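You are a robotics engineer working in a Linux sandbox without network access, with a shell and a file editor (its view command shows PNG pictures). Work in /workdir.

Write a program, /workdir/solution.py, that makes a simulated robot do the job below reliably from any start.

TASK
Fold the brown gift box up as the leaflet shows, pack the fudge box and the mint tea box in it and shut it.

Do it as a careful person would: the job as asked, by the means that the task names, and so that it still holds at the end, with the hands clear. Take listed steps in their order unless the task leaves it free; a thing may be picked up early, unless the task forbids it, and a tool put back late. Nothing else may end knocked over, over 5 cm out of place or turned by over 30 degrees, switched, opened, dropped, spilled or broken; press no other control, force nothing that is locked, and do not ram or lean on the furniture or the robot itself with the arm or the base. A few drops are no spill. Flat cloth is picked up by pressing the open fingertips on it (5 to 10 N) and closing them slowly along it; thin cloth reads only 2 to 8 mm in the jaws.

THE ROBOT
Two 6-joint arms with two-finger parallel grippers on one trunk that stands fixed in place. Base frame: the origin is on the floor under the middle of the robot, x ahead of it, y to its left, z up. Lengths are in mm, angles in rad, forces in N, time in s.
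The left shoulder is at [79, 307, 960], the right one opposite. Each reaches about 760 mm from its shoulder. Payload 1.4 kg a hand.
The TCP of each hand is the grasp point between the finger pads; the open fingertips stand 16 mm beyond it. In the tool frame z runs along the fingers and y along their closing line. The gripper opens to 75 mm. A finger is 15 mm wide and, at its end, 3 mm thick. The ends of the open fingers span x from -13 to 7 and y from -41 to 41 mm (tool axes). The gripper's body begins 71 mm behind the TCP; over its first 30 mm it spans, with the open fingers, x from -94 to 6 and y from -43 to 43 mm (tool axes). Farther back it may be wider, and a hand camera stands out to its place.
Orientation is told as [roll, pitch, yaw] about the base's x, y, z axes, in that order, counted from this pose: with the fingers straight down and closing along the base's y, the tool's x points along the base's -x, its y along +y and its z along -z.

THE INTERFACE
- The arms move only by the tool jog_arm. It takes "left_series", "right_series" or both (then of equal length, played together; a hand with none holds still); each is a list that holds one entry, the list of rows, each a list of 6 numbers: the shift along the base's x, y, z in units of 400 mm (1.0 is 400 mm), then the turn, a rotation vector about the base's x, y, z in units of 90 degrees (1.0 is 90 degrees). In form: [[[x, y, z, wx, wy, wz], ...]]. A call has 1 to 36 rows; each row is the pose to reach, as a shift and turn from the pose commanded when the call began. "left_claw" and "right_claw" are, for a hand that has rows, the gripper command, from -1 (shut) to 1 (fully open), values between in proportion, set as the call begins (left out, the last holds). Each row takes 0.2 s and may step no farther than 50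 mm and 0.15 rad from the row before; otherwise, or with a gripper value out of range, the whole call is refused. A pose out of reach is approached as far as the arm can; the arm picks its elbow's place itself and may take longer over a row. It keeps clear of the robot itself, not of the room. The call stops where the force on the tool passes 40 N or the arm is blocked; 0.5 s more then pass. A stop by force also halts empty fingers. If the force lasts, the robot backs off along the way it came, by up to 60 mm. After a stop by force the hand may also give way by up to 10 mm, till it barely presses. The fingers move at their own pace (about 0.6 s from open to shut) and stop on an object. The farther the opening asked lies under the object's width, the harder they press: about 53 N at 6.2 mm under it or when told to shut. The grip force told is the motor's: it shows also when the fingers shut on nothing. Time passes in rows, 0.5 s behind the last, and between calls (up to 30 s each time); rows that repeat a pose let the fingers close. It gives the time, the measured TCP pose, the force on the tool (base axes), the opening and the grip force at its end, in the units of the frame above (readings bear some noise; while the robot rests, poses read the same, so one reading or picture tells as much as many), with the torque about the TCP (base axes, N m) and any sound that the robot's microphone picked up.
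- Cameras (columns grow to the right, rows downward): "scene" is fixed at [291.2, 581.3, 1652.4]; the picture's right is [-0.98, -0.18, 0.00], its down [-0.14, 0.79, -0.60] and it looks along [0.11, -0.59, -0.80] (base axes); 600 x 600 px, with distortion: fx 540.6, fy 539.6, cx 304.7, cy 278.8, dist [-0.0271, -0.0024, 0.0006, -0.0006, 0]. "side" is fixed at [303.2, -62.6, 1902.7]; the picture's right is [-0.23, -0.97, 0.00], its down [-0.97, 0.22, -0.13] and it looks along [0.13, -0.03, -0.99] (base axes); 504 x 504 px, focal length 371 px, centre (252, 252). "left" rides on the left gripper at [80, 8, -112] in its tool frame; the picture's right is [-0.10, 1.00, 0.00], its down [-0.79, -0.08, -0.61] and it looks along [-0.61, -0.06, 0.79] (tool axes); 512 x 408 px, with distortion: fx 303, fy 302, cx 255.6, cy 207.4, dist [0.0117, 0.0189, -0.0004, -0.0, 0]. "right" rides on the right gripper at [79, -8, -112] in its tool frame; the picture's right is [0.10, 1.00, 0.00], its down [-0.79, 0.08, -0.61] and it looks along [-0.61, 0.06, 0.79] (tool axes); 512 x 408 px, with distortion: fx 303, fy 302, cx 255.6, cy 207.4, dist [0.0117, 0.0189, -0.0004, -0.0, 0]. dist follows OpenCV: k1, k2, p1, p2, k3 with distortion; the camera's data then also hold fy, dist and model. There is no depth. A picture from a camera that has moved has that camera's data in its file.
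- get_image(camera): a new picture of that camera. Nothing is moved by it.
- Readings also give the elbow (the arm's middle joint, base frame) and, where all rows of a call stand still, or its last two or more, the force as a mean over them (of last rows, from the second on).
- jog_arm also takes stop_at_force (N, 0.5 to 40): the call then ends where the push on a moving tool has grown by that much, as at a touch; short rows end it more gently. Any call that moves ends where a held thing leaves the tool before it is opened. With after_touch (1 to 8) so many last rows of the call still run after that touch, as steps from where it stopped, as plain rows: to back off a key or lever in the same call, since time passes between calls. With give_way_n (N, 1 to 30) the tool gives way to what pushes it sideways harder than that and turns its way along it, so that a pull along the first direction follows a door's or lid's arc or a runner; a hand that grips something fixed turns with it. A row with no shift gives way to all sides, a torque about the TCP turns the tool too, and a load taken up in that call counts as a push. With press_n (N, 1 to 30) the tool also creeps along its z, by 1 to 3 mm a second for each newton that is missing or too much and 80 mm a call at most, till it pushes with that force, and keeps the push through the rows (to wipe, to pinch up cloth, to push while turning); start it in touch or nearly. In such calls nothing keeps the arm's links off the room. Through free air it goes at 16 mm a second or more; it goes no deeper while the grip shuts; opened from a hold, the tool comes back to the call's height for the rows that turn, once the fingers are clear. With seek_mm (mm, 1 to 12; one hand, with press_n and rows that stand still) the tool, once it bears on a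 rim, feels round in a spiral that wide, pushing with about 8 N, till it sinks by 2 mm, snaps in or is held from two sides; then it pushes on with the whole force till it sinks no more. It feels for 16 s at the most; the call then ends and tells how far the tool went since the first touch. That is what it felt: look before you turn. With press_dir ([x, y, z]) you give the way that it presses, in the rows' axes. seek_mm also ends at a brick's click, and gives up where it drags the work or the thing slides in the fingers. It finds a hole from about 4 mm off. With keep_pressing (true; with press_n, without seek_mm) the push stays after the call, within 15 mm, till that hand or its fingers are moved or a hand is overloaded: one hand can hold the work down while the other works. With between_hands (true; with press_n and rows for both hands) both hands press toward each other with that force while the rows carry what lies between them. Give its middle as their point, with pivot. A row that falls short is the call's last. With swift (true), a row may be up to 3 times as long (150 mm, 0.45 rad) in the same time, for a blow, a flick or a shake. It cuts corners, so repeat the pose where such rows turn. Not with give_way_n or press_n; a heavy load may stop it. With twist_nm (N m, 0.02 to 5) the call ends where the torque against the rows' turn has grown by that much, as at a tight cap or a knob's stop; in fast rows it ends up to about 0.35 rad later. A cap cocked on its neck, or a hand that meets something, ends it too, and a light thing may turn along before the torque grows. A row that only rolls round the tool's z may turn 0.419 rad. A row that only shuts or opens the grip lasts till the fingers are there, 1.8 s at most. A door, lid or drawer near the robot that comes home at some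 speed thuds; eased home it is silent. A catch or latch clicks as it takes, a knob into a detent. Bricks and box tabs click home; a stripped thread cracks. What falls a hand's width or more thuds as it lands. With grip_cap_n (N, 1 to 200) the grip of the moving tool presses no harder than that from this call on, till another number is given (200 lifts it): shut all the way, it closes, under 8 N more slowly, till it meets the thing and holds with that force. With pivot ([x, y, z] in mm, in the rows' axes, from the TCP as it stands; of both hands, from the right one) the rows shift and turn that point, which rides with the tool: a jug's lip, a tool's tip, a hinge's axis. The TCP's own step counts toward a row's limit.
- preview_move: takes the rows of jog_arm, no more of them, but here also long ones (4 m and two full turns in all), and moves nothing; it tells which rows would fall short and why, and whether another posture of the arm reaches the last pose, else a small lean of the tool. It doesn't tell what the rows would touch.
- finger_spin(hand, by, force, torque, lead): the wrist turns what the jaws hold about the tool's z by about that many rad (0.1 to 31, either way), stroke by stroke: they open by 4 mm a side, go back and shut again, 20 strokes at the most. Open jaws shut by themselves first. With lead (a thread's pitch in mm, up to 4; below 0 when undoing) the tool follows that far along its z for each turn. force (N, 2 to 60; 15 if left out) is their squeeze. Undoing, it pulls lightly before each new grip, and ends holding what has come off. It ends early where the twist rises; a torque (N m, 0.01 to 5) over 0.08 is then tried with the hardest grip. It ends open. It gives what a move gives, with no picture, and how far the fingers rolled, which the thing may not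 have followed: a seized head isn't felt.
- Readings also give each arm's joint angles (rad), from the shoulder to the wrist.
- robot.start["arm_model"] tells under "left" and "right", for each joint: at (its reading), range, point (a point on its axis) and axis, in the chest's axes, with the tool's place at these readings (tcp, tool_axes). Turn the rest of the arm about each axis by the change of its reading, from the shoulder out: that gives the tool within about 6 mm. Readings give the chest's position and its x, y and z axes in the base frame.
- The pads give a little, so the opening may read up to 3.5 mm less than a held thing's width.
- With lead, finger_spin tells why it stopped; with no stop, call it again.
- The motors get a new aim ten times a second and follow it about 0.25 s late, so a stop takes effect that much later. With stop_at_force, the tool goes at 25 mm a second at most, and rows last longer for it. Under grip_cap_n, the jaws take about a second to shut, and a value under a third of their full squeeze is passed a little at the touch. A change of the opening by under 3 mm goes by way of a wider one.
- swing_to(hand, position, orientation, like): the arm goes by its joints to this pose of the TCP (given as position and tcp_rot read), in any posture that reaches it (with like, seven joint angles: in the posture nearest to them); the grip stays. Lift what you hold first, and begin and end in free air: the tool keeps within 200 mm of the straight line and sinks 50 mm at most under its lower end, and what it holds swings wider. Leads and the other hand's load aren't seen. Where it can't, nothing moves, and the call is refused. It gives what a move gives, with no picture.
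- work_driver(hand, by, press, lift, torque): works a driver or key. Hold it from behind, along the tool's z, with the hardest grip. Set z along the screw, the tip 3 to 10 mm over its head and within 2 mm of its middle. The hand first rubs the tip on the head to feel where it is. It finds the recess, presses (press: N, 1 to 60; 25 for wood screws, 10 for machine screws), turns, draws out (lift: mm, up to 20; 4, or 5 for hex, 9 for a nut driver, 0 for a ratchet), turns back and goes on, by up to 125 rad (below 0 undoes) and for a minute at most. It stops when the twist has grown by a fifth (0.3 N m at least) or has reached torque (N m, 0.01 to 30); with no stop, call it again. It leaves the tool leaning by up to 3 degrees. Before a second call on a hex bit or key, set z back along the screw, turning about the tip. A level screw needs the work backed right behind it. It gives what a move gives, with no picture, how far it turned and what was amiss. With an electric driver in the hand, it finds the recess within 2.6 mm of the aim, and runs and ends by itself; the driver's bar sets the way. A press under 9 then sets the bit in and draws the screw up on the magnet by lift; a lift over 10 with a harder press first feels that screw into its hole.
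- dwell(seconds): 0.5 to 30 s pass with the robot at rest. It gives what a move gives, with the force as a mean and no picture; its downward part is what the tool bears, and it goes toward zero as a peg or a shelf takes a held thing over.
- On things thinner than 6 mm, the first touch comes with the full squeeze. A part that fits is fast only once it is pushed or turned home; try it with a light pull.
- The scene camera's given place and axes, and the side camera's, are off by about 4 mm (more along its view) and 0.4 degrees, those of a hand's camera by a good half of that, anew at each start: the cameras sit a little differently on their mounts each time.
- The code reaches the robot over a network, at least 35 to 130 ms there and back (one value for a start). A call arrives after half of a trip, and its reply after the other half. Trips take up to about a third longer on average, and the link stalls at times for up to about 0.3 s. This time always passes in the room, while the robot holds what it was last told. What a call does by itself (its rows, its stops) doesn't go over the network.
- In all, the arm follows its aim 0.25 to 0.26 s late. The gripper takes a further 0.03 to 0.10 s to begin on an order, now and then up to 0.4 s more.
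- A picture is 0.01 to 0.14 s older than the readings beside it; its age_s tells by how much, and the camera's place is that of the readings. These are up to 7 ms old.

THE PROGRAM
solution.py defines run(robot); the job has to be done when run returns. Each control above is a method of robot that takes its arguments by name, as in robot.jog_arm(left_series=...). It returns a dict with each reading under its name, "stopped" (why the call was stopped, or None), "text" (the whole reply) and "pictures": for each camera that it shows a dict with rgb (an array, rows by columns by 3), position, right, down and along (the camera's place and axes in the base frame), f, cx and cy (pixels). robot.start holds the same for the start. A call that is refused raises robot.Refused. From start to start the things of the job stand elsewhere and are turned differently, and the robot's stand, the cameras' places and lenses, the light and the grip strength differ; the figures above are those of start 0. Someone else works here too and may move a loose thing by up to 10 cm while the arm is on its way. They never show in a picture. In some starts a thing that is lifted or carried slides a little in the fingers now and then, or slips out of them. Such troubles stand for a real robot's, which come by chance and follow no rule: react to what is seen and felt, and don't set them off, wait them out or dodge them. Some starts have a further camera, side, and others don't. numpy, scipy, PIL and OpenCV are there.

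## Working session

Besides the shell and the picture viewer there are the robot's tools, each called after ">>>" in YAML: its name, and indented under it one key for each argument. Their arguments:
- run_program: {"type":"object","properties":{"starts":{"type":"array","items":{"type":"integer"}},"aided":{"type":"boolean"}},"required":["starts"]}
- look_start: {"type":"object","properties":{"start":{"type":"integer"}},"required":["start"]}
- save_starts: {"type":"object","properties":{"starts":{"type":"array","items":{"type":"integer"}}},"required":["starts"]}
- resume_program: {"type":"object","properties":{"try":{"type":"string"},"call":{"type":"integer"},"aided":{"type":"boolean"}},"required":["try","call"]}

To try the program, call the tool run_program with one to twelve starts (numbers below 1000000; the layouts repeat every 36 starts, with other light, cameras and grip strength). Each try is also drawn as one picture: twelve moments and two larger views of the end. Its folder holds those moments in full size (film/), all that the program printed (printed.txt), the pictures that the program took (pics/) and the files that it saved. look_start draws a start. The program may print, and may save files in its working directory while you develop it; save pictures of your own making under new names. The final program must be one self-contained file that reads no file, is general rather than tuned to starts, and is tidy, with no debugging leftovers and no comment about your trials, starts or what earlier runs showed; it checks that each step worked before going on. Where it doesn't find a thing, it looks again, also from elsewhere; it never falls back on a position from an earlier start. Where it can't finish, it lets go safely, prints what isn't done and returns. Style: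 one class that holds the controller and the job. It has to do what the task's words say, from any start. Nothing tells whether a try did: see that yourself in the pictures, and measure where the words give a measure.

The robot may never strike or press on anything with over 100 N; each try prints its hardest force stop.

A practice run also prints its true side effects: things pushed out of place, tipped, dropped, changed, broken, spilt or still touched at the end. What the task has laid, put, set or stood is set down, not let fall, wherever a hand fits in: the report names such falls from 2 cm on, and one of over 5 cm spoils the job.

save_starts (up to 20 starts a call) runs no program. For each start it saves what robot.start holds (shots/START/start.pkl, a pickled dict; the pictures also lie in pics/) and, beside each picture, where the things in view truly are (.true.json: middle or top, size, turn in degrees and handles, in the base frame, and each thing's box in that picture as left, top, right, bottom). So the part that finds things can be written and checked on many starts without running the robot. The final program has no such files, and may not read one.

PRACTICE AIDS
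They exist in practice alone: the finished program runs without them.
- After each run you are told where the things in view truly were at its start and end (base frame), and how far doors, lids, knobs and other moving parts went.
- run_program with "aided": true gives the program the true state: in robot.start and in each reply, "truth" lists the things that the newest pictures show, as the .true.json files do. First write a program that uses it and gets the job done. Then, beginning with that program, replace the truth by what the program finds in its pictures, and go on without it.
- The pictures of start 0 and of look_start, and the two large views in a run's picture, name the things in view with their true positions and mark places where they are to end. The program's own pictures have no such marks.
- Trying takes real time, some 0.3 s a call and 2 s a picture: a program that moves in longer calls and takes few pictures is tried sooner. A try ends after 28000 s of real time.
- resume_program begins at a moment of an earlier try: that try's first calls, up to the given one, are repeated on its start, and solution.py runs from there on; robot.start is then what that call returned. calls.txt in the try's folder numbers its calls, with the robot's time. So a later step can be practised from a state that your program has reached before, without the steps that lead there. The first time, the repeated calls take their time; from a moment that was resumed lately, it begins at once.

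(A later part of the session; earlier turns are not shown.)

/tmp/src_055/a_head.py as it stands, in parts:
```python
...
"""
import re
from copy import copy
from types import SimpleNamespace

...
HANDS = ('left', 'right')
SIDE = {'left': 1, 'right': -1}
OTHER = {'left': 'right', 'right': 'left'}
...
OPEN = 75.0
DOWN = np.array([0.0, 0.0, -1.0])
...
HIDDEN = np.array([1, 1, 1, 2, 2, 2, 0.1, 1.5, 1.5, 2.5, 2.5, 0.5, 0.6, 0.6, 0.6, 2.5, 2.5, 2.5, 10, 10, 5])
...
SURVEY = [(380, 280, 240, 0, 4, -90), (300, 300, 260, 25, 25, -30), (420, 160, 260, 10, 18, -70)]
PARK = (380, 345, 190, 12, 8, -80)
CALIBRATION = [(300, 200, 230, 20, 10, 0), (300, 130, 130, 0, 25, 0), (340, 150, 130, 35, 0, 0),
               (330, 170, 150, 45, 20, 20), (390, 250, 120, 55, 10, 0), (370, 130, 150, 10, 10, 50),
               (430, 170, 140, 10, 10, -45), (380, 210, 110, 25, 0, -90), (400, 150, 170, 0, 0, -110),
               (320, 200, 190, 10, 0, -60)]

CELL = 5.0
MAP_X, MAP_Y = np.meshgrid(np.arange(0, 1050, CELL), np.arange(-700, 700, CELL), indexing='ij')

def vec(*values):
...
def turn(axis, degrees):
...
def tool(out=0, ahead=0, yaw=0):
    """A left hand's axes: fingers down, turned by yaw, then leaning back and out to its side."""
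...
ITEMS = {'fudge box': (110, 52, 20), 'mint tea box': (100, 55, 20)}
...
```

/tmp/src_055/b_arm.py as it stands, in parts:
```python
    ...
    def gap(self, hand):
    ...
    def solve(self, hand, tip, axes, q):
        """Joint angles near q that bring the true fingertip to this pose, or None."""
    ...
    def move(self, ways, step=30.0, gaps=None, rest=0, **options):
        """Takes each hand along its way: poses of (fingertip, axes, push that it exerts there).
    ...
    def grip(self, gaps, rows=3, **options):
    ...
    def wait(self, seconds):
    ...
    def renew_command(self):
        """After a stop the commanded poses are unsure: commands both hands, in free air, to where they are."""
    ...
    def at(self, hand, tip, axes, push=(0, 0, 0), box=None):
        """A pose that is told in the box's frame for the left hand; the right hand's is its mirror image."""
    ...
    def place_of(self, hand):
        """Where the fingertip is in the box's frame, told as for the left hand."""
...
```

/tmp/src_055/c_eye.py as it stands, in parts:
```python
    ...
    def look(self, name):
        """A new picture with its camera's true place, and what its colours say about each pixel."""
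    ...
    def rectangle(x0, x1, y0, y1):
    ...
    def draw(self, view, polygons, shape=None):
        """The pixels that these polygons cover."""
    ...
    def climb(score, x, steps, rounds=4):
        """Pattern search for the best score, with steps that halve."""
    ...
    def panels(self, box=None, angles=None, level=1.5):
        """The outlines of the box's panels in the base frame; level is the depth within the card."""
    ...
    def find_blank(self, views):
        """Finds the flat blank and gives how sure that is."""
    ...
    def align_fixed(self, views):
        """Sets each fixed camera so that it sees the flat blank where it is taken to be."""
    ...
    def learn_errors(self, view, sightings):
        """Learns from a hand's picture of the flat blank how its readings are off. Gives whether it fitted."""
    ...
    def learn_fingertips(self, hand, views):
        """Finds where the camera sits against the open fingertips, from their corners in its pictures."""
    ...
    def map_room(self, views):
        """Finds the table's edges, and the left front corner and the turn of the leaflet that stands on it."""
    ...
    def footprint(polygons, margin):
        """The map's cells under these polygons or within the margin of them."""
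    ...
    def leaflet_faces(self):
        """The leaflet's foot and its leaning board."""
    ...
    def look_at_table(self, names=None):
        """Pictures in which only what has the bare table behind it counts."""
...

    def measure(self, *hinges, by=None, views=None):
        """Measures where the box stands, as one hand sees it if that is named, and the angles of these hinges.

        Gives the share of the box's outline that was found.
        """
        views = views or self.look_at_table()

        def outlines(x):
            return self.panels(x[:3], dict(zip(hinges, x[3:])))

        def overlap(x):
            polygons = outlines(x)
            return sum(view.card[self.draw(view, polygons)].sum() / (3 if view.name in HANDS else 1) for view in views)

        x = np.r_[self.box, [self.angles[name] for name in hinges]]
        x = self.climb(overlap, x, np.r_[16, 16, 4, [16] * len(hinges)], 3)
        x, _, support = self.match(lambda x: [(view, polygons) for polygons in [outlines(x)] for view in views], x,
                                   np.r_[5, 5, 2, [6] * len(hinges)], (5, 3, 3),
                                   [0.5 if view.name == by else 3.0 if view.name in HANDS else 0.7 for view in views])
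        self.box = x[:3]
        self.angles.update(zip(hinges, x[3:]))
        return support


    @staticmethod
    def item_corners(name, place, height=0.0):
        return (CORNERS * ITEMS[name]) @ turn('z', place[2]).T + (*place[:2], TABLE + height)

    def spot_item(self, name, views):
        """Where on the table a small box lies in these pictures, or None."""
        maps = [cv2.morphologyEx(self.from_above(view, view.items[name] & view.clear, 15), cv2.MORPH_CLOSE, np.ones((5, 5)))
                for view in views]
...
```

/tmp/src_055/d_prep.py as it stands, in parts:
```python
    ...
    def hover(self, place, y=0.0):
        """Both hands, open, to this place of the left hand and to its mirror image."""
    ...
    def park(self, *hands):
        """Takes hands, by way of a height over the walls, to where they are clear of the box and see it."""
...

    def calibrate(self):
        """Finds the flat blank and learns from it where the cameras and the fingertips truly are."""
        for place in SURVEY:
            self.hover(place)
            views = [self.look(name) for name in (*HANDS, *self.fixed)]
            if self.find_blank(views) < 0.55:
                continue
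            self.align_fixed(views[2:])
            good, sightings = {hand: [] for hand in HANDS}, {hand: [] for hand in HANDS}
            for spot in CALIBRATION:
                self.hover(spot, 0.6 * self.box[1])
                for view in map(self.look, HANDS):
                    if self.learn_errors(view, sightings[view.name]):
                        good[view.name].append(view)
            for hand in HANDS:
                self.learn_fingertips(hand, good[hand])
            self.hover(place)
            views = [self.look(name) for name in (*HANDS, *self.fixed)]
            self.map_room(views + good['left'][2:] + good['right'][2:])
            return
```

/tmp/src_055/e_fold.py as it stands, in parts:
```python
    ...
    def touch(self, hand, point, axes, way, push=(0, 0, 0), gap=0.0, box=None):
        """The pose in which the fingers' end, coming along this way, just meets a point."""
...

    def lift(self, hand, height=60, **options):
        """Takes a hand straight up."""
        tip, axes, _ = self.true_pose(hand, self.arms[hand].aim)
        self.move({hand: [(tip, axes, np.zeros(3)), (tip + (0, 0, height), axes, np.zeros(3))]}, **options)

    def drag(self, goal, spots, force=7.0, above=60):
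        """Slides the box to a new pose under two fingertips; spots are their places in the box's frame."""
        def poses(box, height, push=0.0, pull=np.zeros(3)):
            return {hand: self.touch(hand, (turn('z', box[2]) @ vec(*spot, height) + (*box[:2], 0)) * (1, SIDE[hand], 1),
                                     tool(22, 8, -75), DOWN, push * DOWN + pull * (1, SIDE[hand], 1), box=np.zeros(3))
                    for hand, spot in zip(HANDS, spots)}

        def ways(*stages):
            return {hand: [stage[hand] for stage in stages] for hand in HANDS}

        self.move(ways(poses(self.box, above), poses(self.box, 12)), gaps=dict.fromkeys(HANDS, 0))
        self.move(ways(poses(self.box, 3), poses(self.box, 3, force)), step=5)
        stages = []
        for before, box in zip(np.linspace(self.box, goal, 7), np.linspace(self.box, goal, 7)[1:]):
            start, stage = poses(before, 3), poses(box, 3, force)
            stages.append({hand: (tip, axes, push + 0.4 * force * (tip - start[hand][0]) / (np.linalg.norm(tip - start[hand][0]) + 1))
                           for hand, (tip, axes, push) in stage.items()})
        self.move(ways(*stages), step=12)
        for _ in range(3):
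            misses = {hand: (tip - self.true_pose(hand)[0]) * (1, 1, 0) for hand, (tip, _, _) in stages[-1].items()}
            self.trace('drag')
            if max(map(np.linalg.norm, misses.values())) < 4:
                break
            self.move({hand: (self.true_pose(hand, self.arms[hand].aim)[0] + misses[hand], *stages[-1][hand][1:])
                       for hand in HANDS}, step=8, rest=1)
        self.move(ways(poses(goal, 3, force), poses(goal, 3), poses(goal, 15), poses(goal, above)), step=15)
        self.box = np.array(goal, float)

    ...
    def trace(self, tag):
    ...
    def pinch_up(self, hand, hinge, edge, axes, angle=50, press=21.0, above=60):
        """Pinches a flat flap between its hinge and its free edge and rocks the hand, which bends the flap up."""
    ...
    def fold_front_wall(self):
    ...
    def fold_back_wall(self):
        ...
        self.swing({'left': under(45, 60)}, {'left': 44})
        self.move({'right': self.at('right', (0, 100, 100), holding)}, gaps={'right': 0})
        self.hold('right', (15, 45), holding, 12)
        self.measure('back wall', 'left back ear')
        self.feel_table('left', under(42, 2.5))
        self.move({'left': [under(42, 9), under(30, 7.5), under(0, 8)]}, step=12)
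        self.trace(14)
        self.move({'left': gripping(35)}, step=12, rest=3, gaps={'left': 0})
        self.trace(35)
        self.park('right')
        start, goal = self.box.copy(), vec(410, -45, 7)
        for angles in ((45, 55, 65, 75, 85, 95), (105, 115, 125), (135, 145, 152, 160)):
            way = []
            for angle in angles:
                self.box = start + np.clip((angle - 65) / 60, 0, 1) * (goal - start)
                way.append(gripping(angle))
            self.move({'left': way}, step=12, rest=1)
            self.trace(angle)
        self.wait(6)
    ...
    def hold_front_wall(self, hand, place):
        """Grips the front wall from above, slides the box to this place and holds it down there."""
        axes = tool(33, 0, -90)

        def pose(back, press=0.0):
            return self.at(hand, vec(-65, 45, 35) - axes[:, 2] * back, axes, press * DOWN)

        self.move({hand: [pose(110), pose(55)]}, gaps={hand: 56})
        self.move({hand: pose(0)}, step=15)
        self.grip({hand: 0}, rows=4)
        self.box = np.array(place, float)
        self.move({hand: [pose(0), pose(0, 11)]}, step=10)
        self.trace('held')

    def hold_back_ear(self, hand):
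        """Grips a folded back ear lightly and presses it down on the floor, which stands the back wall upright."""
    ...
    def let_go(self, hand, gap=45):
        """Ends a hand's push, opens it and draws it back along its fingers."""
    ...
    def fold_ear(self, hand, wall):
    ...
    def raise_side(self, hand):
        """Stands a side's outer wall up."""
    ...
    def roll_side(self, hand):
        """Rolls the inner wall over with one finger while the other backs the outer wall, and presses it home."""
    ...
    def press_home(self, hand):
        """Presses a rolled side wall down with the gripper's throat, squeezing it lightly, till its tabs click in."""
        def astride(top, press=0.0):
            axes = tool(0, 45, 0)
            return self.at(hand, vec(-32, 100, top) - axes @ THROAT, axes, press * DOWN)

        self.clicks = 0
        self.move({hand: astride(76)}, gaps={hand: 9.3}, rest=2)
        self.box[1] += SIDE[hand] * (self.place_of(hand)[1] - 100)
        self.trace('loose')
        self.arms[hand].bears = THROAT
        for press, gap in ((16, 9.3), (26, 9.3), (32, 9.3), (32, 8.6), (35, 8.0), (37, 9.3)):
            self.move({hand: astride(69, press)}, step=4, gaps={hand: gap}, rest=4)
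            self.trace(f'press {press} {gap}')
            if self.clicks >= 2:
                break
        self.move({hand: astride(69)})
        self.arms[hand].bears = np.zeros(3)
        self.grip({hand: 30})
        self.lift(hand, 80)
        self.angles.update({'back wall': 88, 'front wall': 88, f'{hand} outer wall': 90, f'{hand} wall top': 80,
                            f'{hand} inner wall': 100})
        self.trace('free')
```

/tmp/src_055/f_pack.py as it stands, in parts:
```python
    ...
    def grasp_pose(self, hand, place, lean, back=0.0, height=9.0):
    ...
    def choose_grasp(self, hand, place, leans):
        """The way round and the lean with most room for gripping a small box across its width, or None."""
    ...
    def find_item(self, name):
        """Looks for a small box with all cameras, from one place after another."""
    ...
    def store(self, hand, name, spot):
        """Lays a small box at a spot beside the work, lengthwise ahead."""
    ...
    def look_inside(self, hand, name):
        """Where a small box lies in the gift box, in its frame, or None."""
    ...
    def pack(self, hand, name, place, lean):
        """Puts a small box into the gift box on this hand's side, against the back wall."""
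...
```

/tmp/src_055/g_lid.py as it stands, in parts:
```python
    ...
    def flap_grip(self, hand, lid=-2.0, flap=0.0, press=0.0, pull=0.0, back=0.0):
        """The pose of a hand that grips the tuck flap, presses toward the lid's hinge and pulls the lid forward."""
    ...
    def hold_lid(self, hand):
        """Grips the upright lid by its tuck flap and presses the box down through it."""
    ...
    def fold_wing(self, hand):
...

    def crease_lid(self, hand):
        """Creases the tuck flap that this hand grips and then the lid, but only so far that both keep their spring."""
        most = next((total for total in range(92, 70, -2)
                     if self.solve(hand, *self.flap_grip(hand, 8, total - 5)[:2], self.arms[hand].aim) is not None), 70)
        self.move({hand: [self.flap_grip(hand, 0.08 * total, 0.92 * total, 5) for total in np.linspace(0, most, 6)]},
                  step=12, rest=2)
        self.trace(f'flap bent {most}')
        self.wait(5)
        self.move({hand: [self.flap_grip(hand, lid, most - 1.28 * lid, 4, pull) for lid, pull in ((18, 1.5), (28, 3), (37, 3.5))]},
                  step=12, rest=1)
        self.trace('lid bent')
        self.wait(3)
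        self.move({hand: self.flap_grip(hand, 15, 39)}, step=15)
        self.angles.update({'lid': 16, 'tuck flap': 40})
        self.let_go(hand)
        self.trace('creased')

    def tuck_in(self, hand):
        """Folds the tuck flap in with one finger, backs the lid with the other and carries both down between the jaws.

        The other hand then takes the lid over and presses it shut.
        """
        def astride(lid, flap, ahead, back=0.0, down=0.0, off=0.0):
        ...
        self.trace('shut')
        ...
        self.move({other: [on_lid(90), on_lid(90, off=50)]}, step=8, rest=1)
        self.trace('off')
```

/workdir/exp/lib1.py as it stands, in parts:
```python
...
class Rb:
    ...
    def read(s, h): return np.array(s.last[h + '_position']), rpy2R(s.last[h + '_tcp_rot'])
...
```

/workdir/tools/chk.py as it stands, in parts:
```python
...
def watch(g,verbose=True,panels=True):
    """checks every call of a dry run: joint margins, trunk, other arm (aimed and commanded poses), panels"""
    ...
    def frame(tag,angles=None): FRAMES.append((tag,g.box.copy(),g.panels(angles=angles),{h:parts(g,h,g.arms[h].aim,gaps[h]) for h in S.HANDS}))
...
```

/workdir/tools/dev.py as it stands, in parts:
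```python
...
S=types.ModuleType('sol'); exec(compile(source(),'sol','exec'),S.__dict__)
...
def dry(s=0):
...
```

View /workdir/v/a.png

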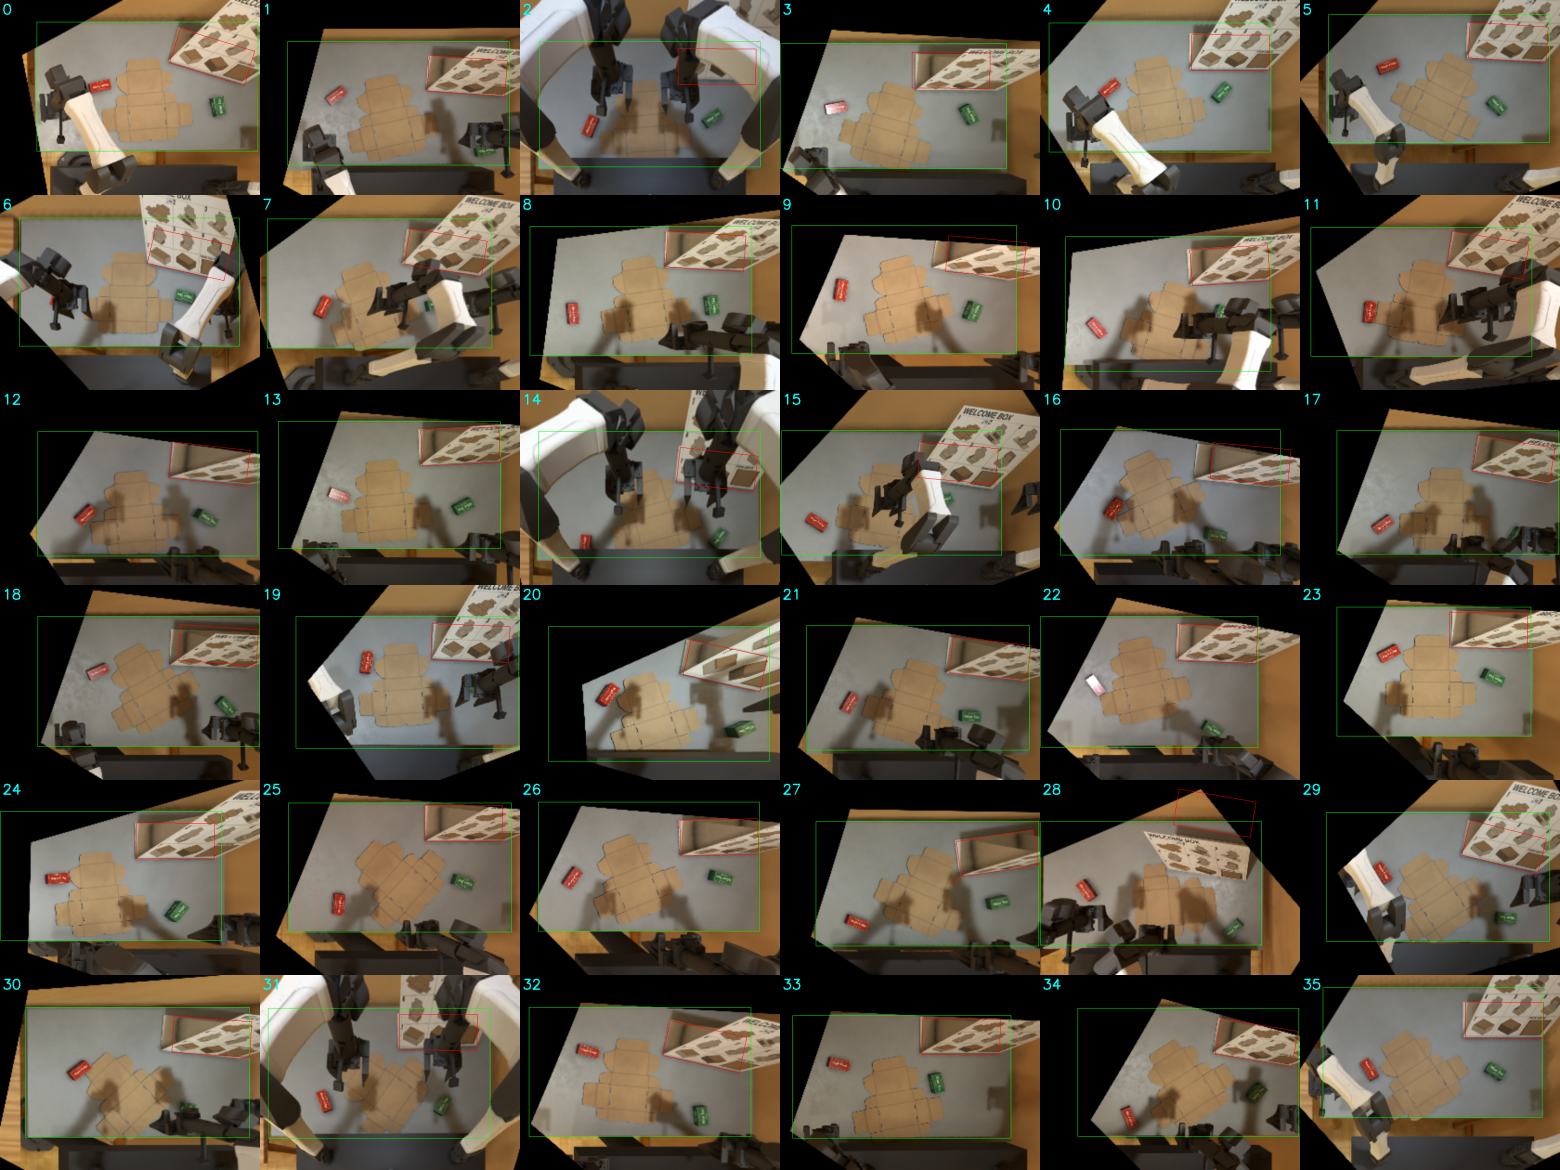

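```bash
cd /workdir && grep -h "EST" runs/0{29,30,35,36,38,40,42,43,44,46,47,50}_start14/printed.txt | cut -c1-90; grep -h "held\|gripped\|lid held\| 35 \|flap bent\|lid bent\|creased" runs/0{36,38,40,42,43,47,50}_start14/printed.txt | cut -c1-170; grep -h . runs/011_start28/printed.txt | cut -c1-200 | head -20; ls runs/055_start14 runs/055_start14/pics | head -30; cat runs/047_start14/printed.txt | cut -c1-200 | tail -22
```

```text
#60 EST 0.89 [352.5  35.1  23.7] d[-2.5 -4.9  0.7]  |  box[354, 31, 742]24/0
#66 EST 0.74 [354.3  34.7  23.8] d[ 1.8 -0.4  0. ]  |  box[354, 31, 742]24/0
#66 EST 0.79 [353.7  34.3  23.7] d[ 1.2 -0.8 -0.1]  |  box[354, 30, 742]24/0
#75 EST 0.82 [352.4  34.   23.6] d[-1.2 -0.3 -0. ]  | frwa=16 box[354, 31, 742]24/0
#84 EST 0.68 [347.4  32.4  23.4] d[-5.  -1.6 -0.2]  | frwa=31 box[350, 28, 742]23/0
#93 EST 0.51 [354.3  32.4  22.9] d[ 6.9  0.  -0.5]  | bawa=8 frwa=31 Lbaea=4 li=-2 box[350
#104 EST 0.78 [352.2  32.4  22.5] d[-2.2  0.  -0.4] frwa=30 | bawa=14 frwa=30 Lbaea=6 box[
#119 EST 0.88 [355.7  35.1  22.9] d[3.5 2.8 0.4] bawa=13 Lbaea=6 | bawa=14 frwa=83 Lbaea=6
#133 EST 0.14 [297.1 199.4  21. ] d[-92.9 199.4  21. ] frwa=13 bawa=60 li=18 Lbaea=-6 | ba
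#104 EST 0.73 [352.   32.1  22.2] d[-2.3 -0.3 -0.7] frwa=32 | bawa=13 frwa=32 Lbaea=5 box[
#119 EST 0.86 [353.7  34.1  22.2] d[ 1.7  2.  -0. ] bawa=13 Lbaea=6 | bawa=14 frwa=85 Lbae
#119 EST 0.86 [353.7  33.9  22.3] d[1.7 1.8 0.1] bawa=13 Lbaea=6 | bawa=14 frwa=86 Lbaea=5
#135 EST 0.68 [400.6   6.4   4.4] d[10.6  6.4  4.4]  | bawa=83 frwa=85 Lbaea=-2 Lfrea=-12 
#141 EST 0.65 [401.5   5.4   4.1] d[ 0.9 -1.  -0.3]  | bawa=83 frwa=85 Lbaea=-2 Lfrea=-12 
#165 EST 0.58 [422.4   9.8  -7.4] d[ 20.8   4.4 -11.5]  | bawa=77 frwa=86 Lbaea=66 Lfrea=6
#187 EST 0.54 [427.9   8.3  -4.3] d[ 5.6 -1.5  3.1] Rinwa=19 | bawa=78 frwa=84 Lbaea=66 Lf
#198 EST 0.40 [431.3   6.5  -3.8] d[ 3.4 -1.8  0.5] Rouwa=44 Rinwa=27 | bawa=67 frwa=70 Lb
#183 EST 0.51 [404.3   8.3   4. ] d[ 3.2  0.6 -0.2]  | bawa=72 frwa=86 Lbaea=-2 Lfrea=-12 
#205 EST 0.50 [405.8   7.1   3.4] d[ 1.4 -1.2 -0.6]  | bawa=68 frwa=86 Lbaea=85 Lfrea=93 L
#214 EST 0.44 [444.7  -7.2  20.7] d[ 38.9 -14.3  17.3] Rinwa=31 | bawa=90 frwa=86 Lbaea=73
#225 EST 0.36 [445.5  -7.   21.9] d[0.8 0.2 1.2] Rouwa=155 Rinwa=47 | bawa=90 frwa=86 Lbae
#214 EST 0.73 [410.    5.4   3.4] d[ 4.2 -1.7  0. ] Rinwa=22 | bawa=69 frwa=90 Lbaea=83 Lf
#229 EST 0.59 [410.1   5.5   4.7] d[0.2 0.1 1.4]  | bawa=69 frwa=86 Lbaea=83 Lfrea=93 Linw
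#237 EST 0.45 [411.6   7.8   2.9] d[ 1.5  2.3 -1.8] Rouwa=51 Rinwa=16 | bawa=82 frwa=86 Lb
#237 EST 0.57 [408.1   7.4   3.7] d[-2.   1.9 -1. ] Rouwa=52 Rinwa=15 | bawa=85.7 Rinwa=22
#265 EST 0.57 [414.2   5.2   6. ] d[ 6.1 -2.1  2.3]  | bawa=88 frwa=86 Lbaea=84 Lfrea=93 L
#274 EST 0.50 [420.4   0.8  -1.2] d[0.4 0.8 0.8] Linwa=20 | bawa=88 frwa=90 Lbaea=83 Lfrea
#285 EST 0.33 [424.2   2.2  -3.5] d[ 3.8  1.4 -2.4] Louwa=48 Linwa=29 | bawa=88 frwa=90 Lb
#313 EST 0.50 [428.2   8.7  -5.3] d[ 3.9  9.  -1.8]  | bawa=87.7 Linwa=97.4 Louwa=89.6 Lwa
#352 EST 0.43 [427.1  11.5  -6.9] d[-1.1  2.7 -1.6]  |  box[425, 8, 741]-7/0
#381 EST 0.44 [429.1   9.3  -5.9] d[ 2.  -2.2  1. ]  |  box[427, 6, 741]-6/0
#393 EST 0.47 [398.3  -0.9  -0.7] d[ 3.3 -0.9 -0.7]  |  box[397, -4, 741]0/0
#411 EST 0.43 [398.    1.   -1.3] d[-0.3  1.8 -0.7]  | Lliwi=87 box[397, -4, 741]-1/0
#432 EST 0.47 [416.2   2.1  -0.7] d[18.2  1.2  0.6] li=2 tufl=70 | Lliwi=87 Rliwi=90 tufl=
#434 EST 0.51 [392.7   2.1  -0.4] d[-5.3  1.1  0.9] li=18 | bawa=91 frwa=90 Lliwi=87 li=12
#122 35 L[ 85 139  25] e[-10   0  -6] a3 F[ 0 -2 -1] g2.1 | bawa=33 frwa=86 Lbaea=7 Lfrea=-12 Rfrea=-12 box[352, 30, 741]25/0
#187 held L[ -1 347 188] e[-1  1 -2] a0 F[-3 -1  0] g44.7 R[-64  46  34] e[ 1  1 -1] a0 F[0 0 7] g2.3 | bawa=71 frwa=90 Lbaea=-2 Lfrea=-12 Linwa=21 Rbaea=90 Rfrea=94 Rinw
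#192 left L[ 35 176  97] e[5 1 4] a2 F[ 1 -1 -1] g0.0 | bawa=68 frwa=90 Lbaea=85 Lfrea=-12 Linwa=21 Rbaea=90 Rfrea=94 Rinwa=22 box[405, 2, 741]4/0
#208 ear gripped L[ 30 100  51] e[1 0 0] a0 F[-1  0  0] g2.2 | bawa=69 frwa=86 Lbaea=74 Lfrea=93 Linwa=20 Louwa=2 Rbaea=90 Rfrea=94 Rinwa=22 box[436, -14, 747]19/2
#209 ear held L[ 16 101  39] e[1 1 1] a1 F[-2  0 14] g2.5 R[-47 342 187] e[-1  1 -3] a0 F[-2 -1 -2] g44.7 | bawa=86 frwa=86 Lbaea=73 Lfrea=93 Linwa=20 Louwa=7 Rbaea=90 Rf
== held call 209 t=365 bawa=86 frwa=86 Lbaea=73 Lfrea=93 Linwa=20 Louwa=7 Rbaea=90 Rfrea=94 Rinwa=22 box[437, -13, 754]20/7
#236 rock 0 16 L[ 24 153  35] e[ 9 35 -2] a9 F[-1  5 22] g2.1 R[-29 105   2] e[-29   5 -26] a6 F[0 1 8] g0.0 | bawa=92 frwa=86 Lbaea=77 Lfrea=93 Linwa=20 Rbaea=96 Rfrea=9
#209 held L[-62  46  33] e[ 3  1 -2] a0 F[ 2 -1 10] g2.2 R[-48 342 186] e[-2  0 -4] a1 F[-3 -1  0] g44.9 | bawa=69 frwa=90 Lbaea=83 Lfrea=93 Linwa=21 Rbaea=90 Rfrea=94 Ri
#232 ear gripped L[31 99 51] e[ 0 -1 -2] a0 F[0 1 0] g1.9 R[ -3 184  87] e[3 1 3] a1 F[ 0  0 -1] g0.0 | bawa=70 frwa=86 Lbaea=92 Lfrea=93 Linwa=20 Rbaea=90 Rfrea=94 Rinwa
#233 ear held R[ -3 184  87] e[3 1 3] a1 F[-1  0 -1] g0.0 | bawa=82 frwa=86 Lbaea=94 Lfrea=93 Linwa=20 Rbaea=90 Rfrea=94 Rinwa=23 Rouwa=49 box[408, 4, 742]3/0
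== held call 233 t=405 bawa=82 frwa=86 Lbaea=94 Lfrea=93 Linwa=20 Rbaea=90 Rfrea=94 Rinwa=23 Rouwa=49 box[408, 4, 742]3/0
   #243 NOTE ['stopped in row 4 (right hand): the held thing left the tool; the commanded pose is now the measured one']
   #246 NOTE ['stopped in row 6 (right hand): the held thing left the tool; the commanded pose is now the measured one']
#269 held L[-54 352 186] e[-1 -1 -1] a1 F[1 0 0] g29.9 R[-65  45  35] e[0 0 0] a1 F[ 1  0 11] g2.0 | bawa=88 frwa=90 Lbaea=83 Lfrea=93 Linwa=20 Rwato=80 box[420, -3, 741]
== held call 269 t=457 bawa=88 frwa=90 Lbaea=83 Lfrea=93 Linwa=20 Rwato=80 box[420, -3, 741]-1/0
   #291 NOTE ['stopped in row 4 (left hand): the held thing left the tool; the commanded pose is now the measured one']
   #294 NOTE ['stopped in row 8 (left hand): the held thing left the tool; the commanded pose is now the measured one']
#385 held L[-14 358 190] e[1 4 0] a1 F[-1 -1  0] g74.8 R[-65  45  32] e[ 0  0 -3] a1 F[ 0 -1  7] g2.0 |  box[398, -4, 742]-1/0
#397 lid held L[-21 344 189] e[ 1 -1 -1] a0 F[2 1 0] g74.8 R[ 69  34 215] e[-2 -1  1] a0 F[-3  1  9] g2.2 |  box[397, -4, 742]-1/0
#415 lid held L[ 72  35 217] e[1 0 2] a0 F[ 1  0 11] g2.2 R[-10 348 191] e[0 0 1] a0 F[2 0 1] g45.3 | Lliwi=87 box[396, -4, 741]-1/0
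#427 flap L[ 35 103 243] e[5 3 4] a2 F[ 3 -1  1] g45.4 | Lliwi=87 Rliwi=90 tufl=46 box[413, -3, 741]-1/0
#422 flap bent 82 L[ 28  34 197] e[ 0 -1  4] a1 F[-1  1  7] g2.2 | bawa=88 frwa=90 Lliwi=87 li=9 Rliwi=90 tufl=76 box[395, -3, 741]-2/0
#424 lid bent L[-32  35 180] e[0 0 7] a2 F[-1  0  6] g2.2 | bawa=91 frwa=90 Lliwi=87 li=33 Rliwi=90 tufl=39 box[395, -3, 741]-2/0
#429 creased L[-17 101 236] e[6 0 9] a2 F[ 2 -1  0] g45.5 | bawa=91 frwa=90 Lliwi=87 li=12 Rliwi=90 tufl=42 box[396, -4, 741]-1/0
== creased call 434 t=732 bawa=91 frwa=90 Lliwi=87 li=12 Rliwi=90 tufl=42 box[396, -4, 741]-1/0
left 7.7 3.2 4.8 0.8 1.1 0.4 0.7 0.5 0.6 0.3 0.3 [ 4.8  0.4 -3.9]
right 39.4 16.0 7.7 3.6 10.6 2.4 5.0 3.2 4.5 2.8 0.7 [-1.5 -1.3  0.4]
== cal call 40 t=45  box[356, 68, 741]-85/0
runs/055_start14:
calls.txt
film
film.png
log.pkl
pics
printed.txt
solution.py

runs/055_start14/pics:
504_side.json
504_side.png
525_left.json
525_left.png
526_right.json
526_right.png
527_scene.json
527_scene.png
#385 held L[-14 358 190] e[1 4 0] a1 F[-1 -1  0] g74.8 R[-65  45  32] e[ 0  0 -3] a1 F[ 0 -1  7] g2.0 |  box[398, -4, 742]-1/0
#393 EST 0.47 [398.3  -0.9  -0.7] d[ 3.3 -0.9 -0.7]  |  box[397, -4, 741]0/0
#397 lid held L[-21 344 189] e[ 1 -1 -1] a0 F[2 1 0] g74.8 R[ 69  34 215] e[-2 -1  1] a0 F[-3  1  9] g2.2 |  box[397, -4, 742]-1/0
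#399 half L[ 24 107 134] e[-8 -2 -4] a2 F[ 3  1 -2] g0.0 | Lliwi=80 li=-2 tufl=2 box[397, -4, 742]0/0
#400 far L[ 42  58 135] e[5 4 0] a1 F[-2  2  0] g0.0 | Lliwi=148 li=-2 tufl=2 box[397, -4, 742]0/0
#402 left L[ 39 167 158] e[ 4  2 -1] a1 F[-1  0 -2] g0.0 | Lliwi=87 li=-2 tufl=2 box[397, -4, 742]-1/0
#411 EST 0.43 [398.    1.   -1.3] d[-0.3  1.8 -0.7]  | Lliwi=87 box[397, -4, 741]-1/0
#415 lid held L[ 72  35 217] e[1 0 2] a0 F[ 1  0 11] g2.2 R[-10 348 191] e[0 0 1] a0 F[2 0 1] g45.3 | Lliwi=87 box[396, -4, 741]-1/0
#417 half R[ 26 107 136] e[-6 -1 -1] a1 F[4 2 0] g0.0 | Lliwi=87 li=-2 Rliwi=79 tufl=2 box[396, -3, 742]-1/0
#418 far R[ 42  58 136] e[6 4 1] a2 F[-2  4  0] g0.0 | Lliwi=87 li=-2 Rliwi=152 tufl=2 box[396, -3, 742]-1/0
#420 left R[ 38 166 161] e[3 1 1] a1 F[ 0 -1 -2] g0.0 | Lliwi=87 li=-2 Rliwi=90 tufl=2 box[396, -3, 742]-1/0
== wings call 421 t=708 Lliwi=87 li=-2 Rliwi=90 tufl=2 box[396, -3, 742]-1/0
#422 bent L[ 62  34 194] e[-2 -1  4] a1 F[-2  2  8] g2.2 | Lliwi=87 li=9 Rliwi=90 tufl=90 box[396, -3, 753]-2/10
#427 flap L[ 35 103 243] e[5 3 4] a2 F[ 3 -1  1] g45.4 | Lliwi=87 Rliwi=90 tufl=46 box[413, -3, 741]-1/0
#432 EST 0.47 [416.2   2.1  -0.7] d[18.2  1.2  0.6] li=2 tufl=70 | Lliwi=87 Rliwi=90 tufl=46 box[413, -3, 741]-1/0
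== flap call 432 t=724 Lliwi=87 Rliwi=90 tufl=46 box[413, -3, 741]-1/0
```

```bash
cd /workdir && python3 - <<'E'
import re
def sub(f,a,b,n=1):
    s=open(f).read(); assert s.count(a)>=1,(f,a); open(f,'w').write(s.replace(a,b) if n==0 else s.replace(a,b,n))
sub('src/a_head.py',"import re\nfrom copy import copy","import re\nfrom contextlib import suppress\nfrom copy import copy")
sub('src/a_head.py',"CELL = 5.0\n","""# Poses of the box (x, y, yaw): while its lid lies flat, while its sides are folded, and while it is shut.
FIRST_PLACES = np.array([(360, 40, 23), (355, 60, 30), (355, 95, 33)], float)
SIDES_PLACE = np.array([415.0, 0.0, 0.0])
LID_PLACE = np.array([400.0, 0.0, 0.0])
# Where a fingertip may press on the blank to slide it.
SPOTS = [(0, 190), (0, -190), (95, 130), (95, -130), (-95, 130), (-95, -130), (190, 115), (190, -115), (200, 0), (-90, 0)]

CELL = 5.0
""")
s=open('src/g_lid.py').read()
a=s.index('    def crease_lid'); b=s.index('    def tuck_in')
s=s[:a]+'''    def bend_flap(self, hand):
        """Bends the tuck flap that this hand grips as far as the wrist goes, and leaves the lid its spring."""
        most = next((total for total in range(92, 70, -2)
                     if self.solve(hand, *self.flap_grip(hand, 8, total - 5)[:2], self.arms[hand].aim) is not None), 70)
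        self.move({hand: [self.flap_grip(hand, 0.08 * total, 0.92 * total, 5) for total in np.linspace(0, most, 6)]},
                  step=12, rest=2)
        self.trace(f'flap bent {most}')
        self.check_card(hand)
        self.wait(5)
        self.move({hand: [self.flap_grip(hand, 4, 58, 4), self.flap_grip(hand, 0, 43, 2)]}, step=15)
        self.angles.update({'lid': 0, 'tuck flap': 43})
        self.let_go(hand)
        self.trace('creased')

'''+s[b:]
s=s.replace("""        self.grip({hand: 0}, rows=4)
        self.move({hand: self.flap_grip(hand, press=11)})""","""        self.grip({hand: 0}, rows=4)
        self.check_card(hand)
        self.move({hand: self.flap_grip(hand, press=11)})""")
s=s.replace("""        self.trace('off')""","""        self.trace('off')
        self.angles.update({'lid': 90, 'tuck flap': 90})""")
open('src/g_lid.py','w').write(s)
f='src/e_fold.py'
sub(f,"    def lift(self, hand, height=60","""    def check_card(self, hand):
        if not 0.8 < self.gap(hand) < 8:
            raise RuntimeError(f'the {hand} hand has no card between its fingers')

    def lift(self, hand, height=60""")
sub(f,"""        self.grip({hand: 0}, rows=4)
        self.box = np.array(place, float)""","""        self.grip({hand: 0}, rows=4)
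        self.check_card(hand)
        self.box = np.array(place, float)""")
sub(f,"""        self.trace(35)
""","""        self.trace(35)
        self.check_card('left')
""")
sub(f,"""    def drag(self, goal, spots, force=7.0, above=60):
        \"\"\"Slides the box to a new pose under two fingertips; spots are their places in the box's frame.\"\"\"
        def poses(box, height, push=0.0, pull=np.zeros(3)):
            return {hand: self.touch(hand, (turn('z', box[2]) @ vec(*spot, height) + (*box[:2], 0)) * (1, SIDE[hand], 1),
                                     tool(22, 8, -75), DOWN, push * DOWN + pull * (1, SIDE[hand], 1), box=np.zeros(3))
                    for hand, spot in zip(HANDS, spots)}

        def ways(*stages):
            return {hand: [stage[hand] for stage in stages] for hand in HANDS}

""","""    def drag(self, goal, force=7.0, above=60):
        \"\"\"Slides the blank to a new pose under two fingertips.\"\"\"
        def pose(hand, spot, box, height=3.0, push=0.0):
            point = turn('z', box[2]) @ vec(*spot, height) + (*box[:2], 0)
            return self.touch(hand, point * (1, SIDE[hand], 1), tool(22, 8, -75), DOWN, push * DOWN, box=np.zeros(3))

        def cost(hand, spot):
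            x, y, _ = middle = (self.box + goal) / 2
            room = min(20, *(self.room(hand, pose(hand, spot, box)) for box in (self.box, goal)))
            return np.linalg.norm(pose(hand, spot, middle)[0][:2] - (max(x, 350), y + SIDE[hand] * 220)) - 8 * room

        def poses(*where):
            return {hand: pose(hand, spots[hand], *where) for hand in HANDS}

        def ways(*stages):
            return {hand: [stage[hand] for stage in stages] for hand in HANDS}

        flat = SPOTS[:2] if any(self.angles.values()) else SPOTS
        spots = {hand: min(flat, key=lambda spot: cost(hand, spot)) for hand in HANDS}
""")
sub(f,"""            if self.clicks >= 2:
                break
        self.move({hand: astride(69)})
        self.arms[hand].bears = np.zeros(3)
        self.grip({hand: 30})
        self.lift(hand, 80)
""","""            if self.clicks >= 2:
                break
        self.move({hand: astride(69)})
        self.arms[hand].bears = np.zeros(3)
        self.grip({hand: 30})
        self.lift(hand, 80)
        if self.clicks < 2:
            raise RuntimeError('its tabs did not click home')
""")
open('src/d_prep.py','w').write(open('src/d_prep.py').read().split("    def calibrate")[0]+'''    def calibrate(self):
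        """Finds the flat blank and learns from it where the cameras and the fingertips truly are."""
        def look_from(place):
            self.hover(place)
            return [self.look(name) for name in (*HANDS, *self.fixed)]

        for arm in self.arms.values():
            arm.errors, arm.doubt, arm.camera_shift = np.zeros(len(HIDDEN)), np.diag(HIDDEN ** 2.0), np.zeros(3)
        for place in SURVEY:
            views = look_from(place)
            if self.find_blank(views) > 0.55:
                break
        else:
            raise RuntimeError('the blank is not to be seen')
        self.align_fixed(views[2:])
        good, sightings = {hand: [] for hand in HANDS}, {hand: [] for hand in HANDS}
        for spot in CALIBRATION:
            self.hover(spot, 0.6 * self.box[1])
            for view in map(self.look, HANDS):
                if self.learn_errors(view, sightings[view.name]):
                    good[view.name].append(view)
        self.trace(f'good {[len(seen) for seen in good.values()]}')
        before, views = self.box, look_from(place)
        self.find_blank(views)
        if np.abs(self.box - before).max() > 6 or min(map(len, good.values())) < 5:
            raise RuntimeError('the pictures of the blank do not agree')
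        for hand in HANDS:
            self.learn_fingertips(hand, good[hand])
        self.map_room(views + good['left'][2:] + good['right'][2:])
''')
f='src/c_eye.py'
sub(f,'''    def measure(self, *hinges, by=None, views=None):''','''    def measure(self, *hinges, by=None, views=None, wide=False):''')
sub(f,'''        x = self.climb(overlap, x, np.r_[16, 16, 4, [16] * len(hinges)], 3)
''','''        if wide:
            seeds = [x + np.r_[dx, dy, yaw, np.zeros(len(hinges))] for yaw in (-30, -15, 0, 15, 30)
                     for dx in range(-120, 121, 30) for dy in range(-120, 121, 30)]
            x = max(seeds, key=overlap)
        x = self.climb(overlap, x, np.r_[16, 16, 4, [16] * len(hinges)], 3)
''')
sub(f,'''        return support


''','''        return support

    def shows(self, views, name, instead):
        """How far the pictures speak for a hinge's supposed angle (1) or for another one instead (-1)."""
        supposed, other = self.panels(), self.panels(angles={name: instead})
        votes = np.concatenate([((self.draw(view, supposed) * 1.0 - self.draw(view, other)) * view.card).ravel()
                                / (3 if view.name in HANDS else 1) for view in views])
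        return votes.sum() / (np.abs(votes).sum() + 30)

''')
open('src/h_job.py','w').write('''
    # ------------------------------------------------------------------ the steps of the job

    def survey(self, *hinges):
        """Parks both hands and finds the box again, wherever it has got to. Gives the pictures."""
        self.park()
        self.renew_command()
        box, angles = self.box, dict(self.angles)
        for place, wide in ((None, False), (None, True), (SURVEY[0], True), (SURVEY[1], True)):
            if place:
                self.hover(place)
            self.box, self.angles, views = box, dict(angles), self.look_at_table()
            if self.measure(*hinges, views=views, wide=wide) > 0.25:
                return views
        self.box, self.angles = box, angles
        raise RuntimeError('the gift box is not to be seen')

    def confirm(self, undone):
        """Checks that these hinges are folded, and no longer at the angles named."""
        views = self.survey()
        failed = {name: angle for name, angle in undone.items() if self.shows(views, name, angle) < -0.2}
        if failed:
            self.angles.update(failed)
            raise RuntimeError(f'not folded: {", ".join(failed)}')

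    def plan_slide(self):
        """The poses by which the blank gets past the leaflet to where both hands reach its front and back walls."""
        def clash(box):
            return (self.footprint(self.panels(box), 0) & leaflet).sum()

        def cost(way):
            return sum(np.linalg.norm(b - a) + sum(map(clash, np.linspace(a, b, 7)[1:]))
                       for a, b in zip([self.box] + way, way))

        leaflet = self.footprint(self.leaflet_faces()[:1], 15)
        goal = min(FIRST_PLACES, key=clash)
        ways = [[goal]]
        if abs(goal[2] - self.box[2]) > 50:
            ways += [[vec(x, y, self.box[2]), vec(x, y, goal[2]), goal] for x in (290, 320) for y in range(20, 201, 45)]
        way = min(ways, key=cost)
        return [pose for a, b in zip([self.box] + way, way) for pose in np.linspace(a, b, int(abs(b[2] - a[2]) / 45) + 2)[1:]]

    def free_spot(self, hand, name, area):
        """The place nearest to a small box that is outside this area, on the table and easy to reach."""
        def cost(spot):
            outline = self.footprint([self.item_corners(name, spot)[[0, 2, 6, 4]]], 12)
            room = min(15, *(self.room(hand, self.grasp_pose(hand, spot, 30, back)) for back in (0, 70)))
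            return 5 * (outline & area).sum() - 20 * room + np.linalg.norm(spot[:2] - self.items[name][:2]) / 5

        area = area | ~self.footprint([self.rectangle(*self.table)], 0)
        return min((vec(x, SIDE[hand] * y, 0) for x in (380, 420, 460) for y in range(300, 521, 20)), key=cost)

    def make_room(self, way):
        """Lays the small boxes aside if the blank or the hands will pass where they lie."""
        poses = [pose for a, b in zip([self.box] + way, way) for pose in np.linspace(a, b, 5)]
        flanks = self.rectangle(*SIDES_PLACE[0] + vec(-90, 100), -325, 325)
        area = self.footprint([flanks] + [panel for pose in poses for panel in self.panels(pose)], 12)
        for hand, name in zip(HANDS, ITEMS):
            for _ in range(3):
                self.find_item(name)
                if not (self.footprint([self.item_corners(name, self.items[name])[[0, 2, 6, 4]]], 0) & area).any():
                    break
                spot = self.free_spot(hand, name, area)
                if np.linalg.norm(spot[:2] - self.items[name][:2]) < 15:
                    break
                self.store(hand, name, spot)
                self.park(hand)

    def lay_blank(self):
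        for _ in range(4):
            self.survey()
            way = self.plan_slide()
            if (np.abs(self.box - way[-1]) < (12, 20, 5)).all():
                return
            self.make_room(way)
            for pose in way:
                self.survey()
                self.drag(pose)
        raise RuntimeError('the blank did not get to its place')

    def stand_front_wall(self):
        self.lay_blank()
        if self.angles['front wall'] < 15:
            self.move({'left': self.at('left', (-95, -65, 80), tool(18, 0, -90))})
            self.pinch_up('left', (-64, -65), (-128.7, -65), tool(18, 0, -90))
            self.angles['front wall'] = 20
        if self.angles['back wall'] < 10:
            self.pinch_up('left', (64, 121), (125, 121), tool(0, 0, -90))
            self.angles['back wall'] = 15
        self.fold_front_wall()
        self.confirm({'front wall': 10})

    def stand_back_wall(self):
        self.survey('back wall')
        if self.angles['back wall'] < 8:
            self.pinch_up('left', (64, 121), (125, 121), tool(0, 0, -90))
            self.angles['back wall'] = 15
        self.fold_back_wall()
        self.confirm({'back wall': 30})

    def start_side(self, hand):
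        """Bends an inner wall up a little, so that a finger gets under it later."""
        self.survey()
        self.move({hand: self.at(hand, (0, 205, 90), tool(0, 25, 0))})
        self.pinch_up(hand, (0, 175), (0, 238), tool(0, 25, 0), 48)
        self.angles[hand + ' inner wall'] = 20

    def fold_ears(self, hand):
        self.survey()
        self.hold_front_wall(OTHER[hand], SIDES_PLACE)
        for wall in ('back', 'front'):
            if self.angles[f'{hand} {wall} ear'] < 45:
                self.fold_ear(hand, wall)
        self.angles['back wall'] = 70
        self.let_go(OTHER[hand])
        self.confirm({f'{hand} {wall} ear': 0 for wall in ('back', 'front')})

    def stand_side(self, hand):
        self.survey()
        self.hold_front_wall(OTHER[hand], SIDES_PLACE)
        self.raise_side(hand)
        self.let_go(OTHER[hand])
        self.confirm({hand + ' outer wall': 10})

    def lock_side(self, hand):
        """Rolls a side wall over its ears and clicks it home. For the first side the back wall is held upright."""
        other = OTHER[hand]
        first = self.angles[other + ' inner wall'] < 90
        self.survey()
        if first:
            self.hold_back_ear(other)
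        else:
            self.hold_front_wall(other, SIDES_PLACE + (5, 0, 0))
        self.roll_side(hand)
        if not first:
            self.let_go(other)
            self.park(other)
        self.press_home(hand)
        if first:
            self.let_go(other, 30)

    def pack_item(self, hand, name):
        self.survey()
        for _ in range(4):
            self.find_item(name)
            grasp = self.choose_grasp(hand, self.items[name], (30,))
            if grasp:
                break
            self.store(hand, name, self.free_spot(hand, name, self.footprint(self.panels(), 120)))
            self.park(hand)
        else:
            raise RuntimeError(f'the {name} cannot be gripped')
        self.pack(hand, name, *grasp)
        corners = self.look_inside(hand, name)
        if corners is None or corners[:, 0].min() < -58:
            raise RuntimeError(f'the {name} does not lie in its place')

    def turn_wing(self, hand):
        self.survey()
        if np.abs(self.box - LID_PLACE).max() > 12:
            self.hold_front_wall(OTHER[hand], LID_PLACE)
            self.let_go(OTHER[hand])
            self.survey()
        self.hold_lid(OTHER[hand])
        self.fold_wing(hand)
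        self.park(hand)
        self.let_go(OTHER[hand])
        self.confirm({hand + ' lid wing': 0})

    def turn_flap(self):
        self.survey()
        self.hold_lid('left')
        self.bend_flap('left')
        self.confirm({'tuck flap': 0})

    def shut_lid(self):
        self.survey()
        self.tuck_in('left')
        self.park()
        self.wait(5)
        self.confirm({'lid': 55})

    # ------------------------------------------------------------------ the job

    def steps(self):
        return [
            ('find the gift box', self.calibrate),
            ('lay the blank straight', self.lay_blank),
            ('fold up the front wall', self.stand_front_wall),
            ('fold up the back wall', self.stand_back_wall),
            *((f'lift the {hand} side', self.start_side, hand) for hand in HANDS),
            *((f'fold in the {hand} ears', self.fold_ears, hand) for hand in HANDS),
            ('fold up the right side', self.stand_side, 'right'),
            ('lock the right side', self.lock_side, 'right'),
            ('fold up the left side', self.stand_side, 'left'),
            ('lock the left side', self.lock_side, 'left'),
            *((f'pack the {name}', self.pack_item, hand, name) for hand, name in zip(HANDS, ITEMS)),
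            *((f'fold in the {hand} lid wing', self.turn_wing, hand) for hand in HANDS),
            ('bend the tuck flap', self.turn_flap),
            ('shut the lid', self.shut_lid),
        ]

    def withdraw(self):
        """Lets go with both hands and parks them, whatever they were doing."""
        for hand in sorted(HANDS, key=lambda hand: -self.arms[hand].push[2]):
            self.arms[hand].bears = np.zeros(3)
            if self.place_of(hand)[1] < 290 or self.place_of(hand)[2] < 150:
                with suppress(RuntimeError):
                    self.let_go(hand, min(self.gap(hand) + 35, OPEN))
                with suppress(RuntimeError):
                    self.park(hand)
        with suppress(RuntimeError):
            self.hover(PARK, self.box[1])
        self.renew_command()

    def attempt(self, what, step, *arguments):
        """Tries a step up to three times. Gives whether it worked."""
        for _ in range(3):
            try:
                step(*arguments)
                return True
            except (RuntimeError, self.robot.Refused) as trouble:
                print(f'Trouble in the step "{what}": {trouble}.')
                self.withdraw()
        return False

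    def run(self):
        steps = self.steps()
        while steps and self.attempt(*steps[0]):
            steps.pop(0)
        print('Not done: ' + ', '.join(step[0] for step in steps) + '.' if steps else 'The gift box is packed and shut.')
''')
E
cat > /tmp/d4.py <<'E'
"""dry run of the job on a layout"""
import sys; sys.path.insert(0,'/workdir/tools')
from chk import *
LAY=pickle.load(open('/workdir/tools/lay.pkl','rb'))
def job(s,verbose=True,chk=True):
    box,table,leaflet,items=LAY[s]; g=dry(14); g.robot.Refused=KeyError
    g=watch(g,verbose) if chk else g; g.measure=lambda *a,**k:1.0
    g.box=box.copy(); g.table=table; g.leaflet=leaflet if s!=28 else vec(590,-15,-5); T={k:v.copy() for k,v in items.items()}
    g.gap=lambda h:67.; g.trace=lambda t:None; g.renew_command=lambda:None; g.look_at_table=lambda:[0]; g.shows=lambda *a:1
    g.items=T; g.find_item=lambda n:g.hover(S.PARK); g.look=lambda n:None; g.fit_item=lambda n,v,c,x,s:(x,1.); g.check_grip=g.check_card=lambda *a:None
    g.in_hand=lambda *a:vec(0,0,-9)
    def li(h,n): g.move({h: g.at(h, (-10, 25, 135), tool(5, 10, -90))}); return np.zeros((2,3))
    g.look_inside=li; ph=g.press_home
    def p(h):
        try: ph(h)
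        except RuntimeError as e:
            if 'click' not in str(e): raise
        g.angles.update({'back wall': 88, 'front wall': 88, f'{h} outer wall': 90, f'{h} wall top': 80,f'{h} inner wall': 100})
    g.press_home=p; g.hover(S.PARK); return g
if __name__=='__main__':
    g=job(int(sys.argv[1]))
    for st in g.steps()[1:]:
        print('==',st[0],g.robot.rows*.2); st[1](*st[2:])
    print(g.robot.rows*.2)
E
time python3 /tmp/d4.py 14 2>&1 | cut -c1-170 | tail -90
```

```text
Traceback (most recent call last):
  File "/tmp/d4.py", line 21, in <module>
    g=job(int(sys.argv[1]))
  File "/tmp/d4.py", line 19, in job
    g.press_home=p; g.hover(S.PARK); return g
                    ^^^^^^^
AttributeError: 'GiftBoxPacker' object has no attribute 'hover'. Did you mean: 'cover'?
real	0m1.577s
user	0m1.313s
sys	0m0.198s
```

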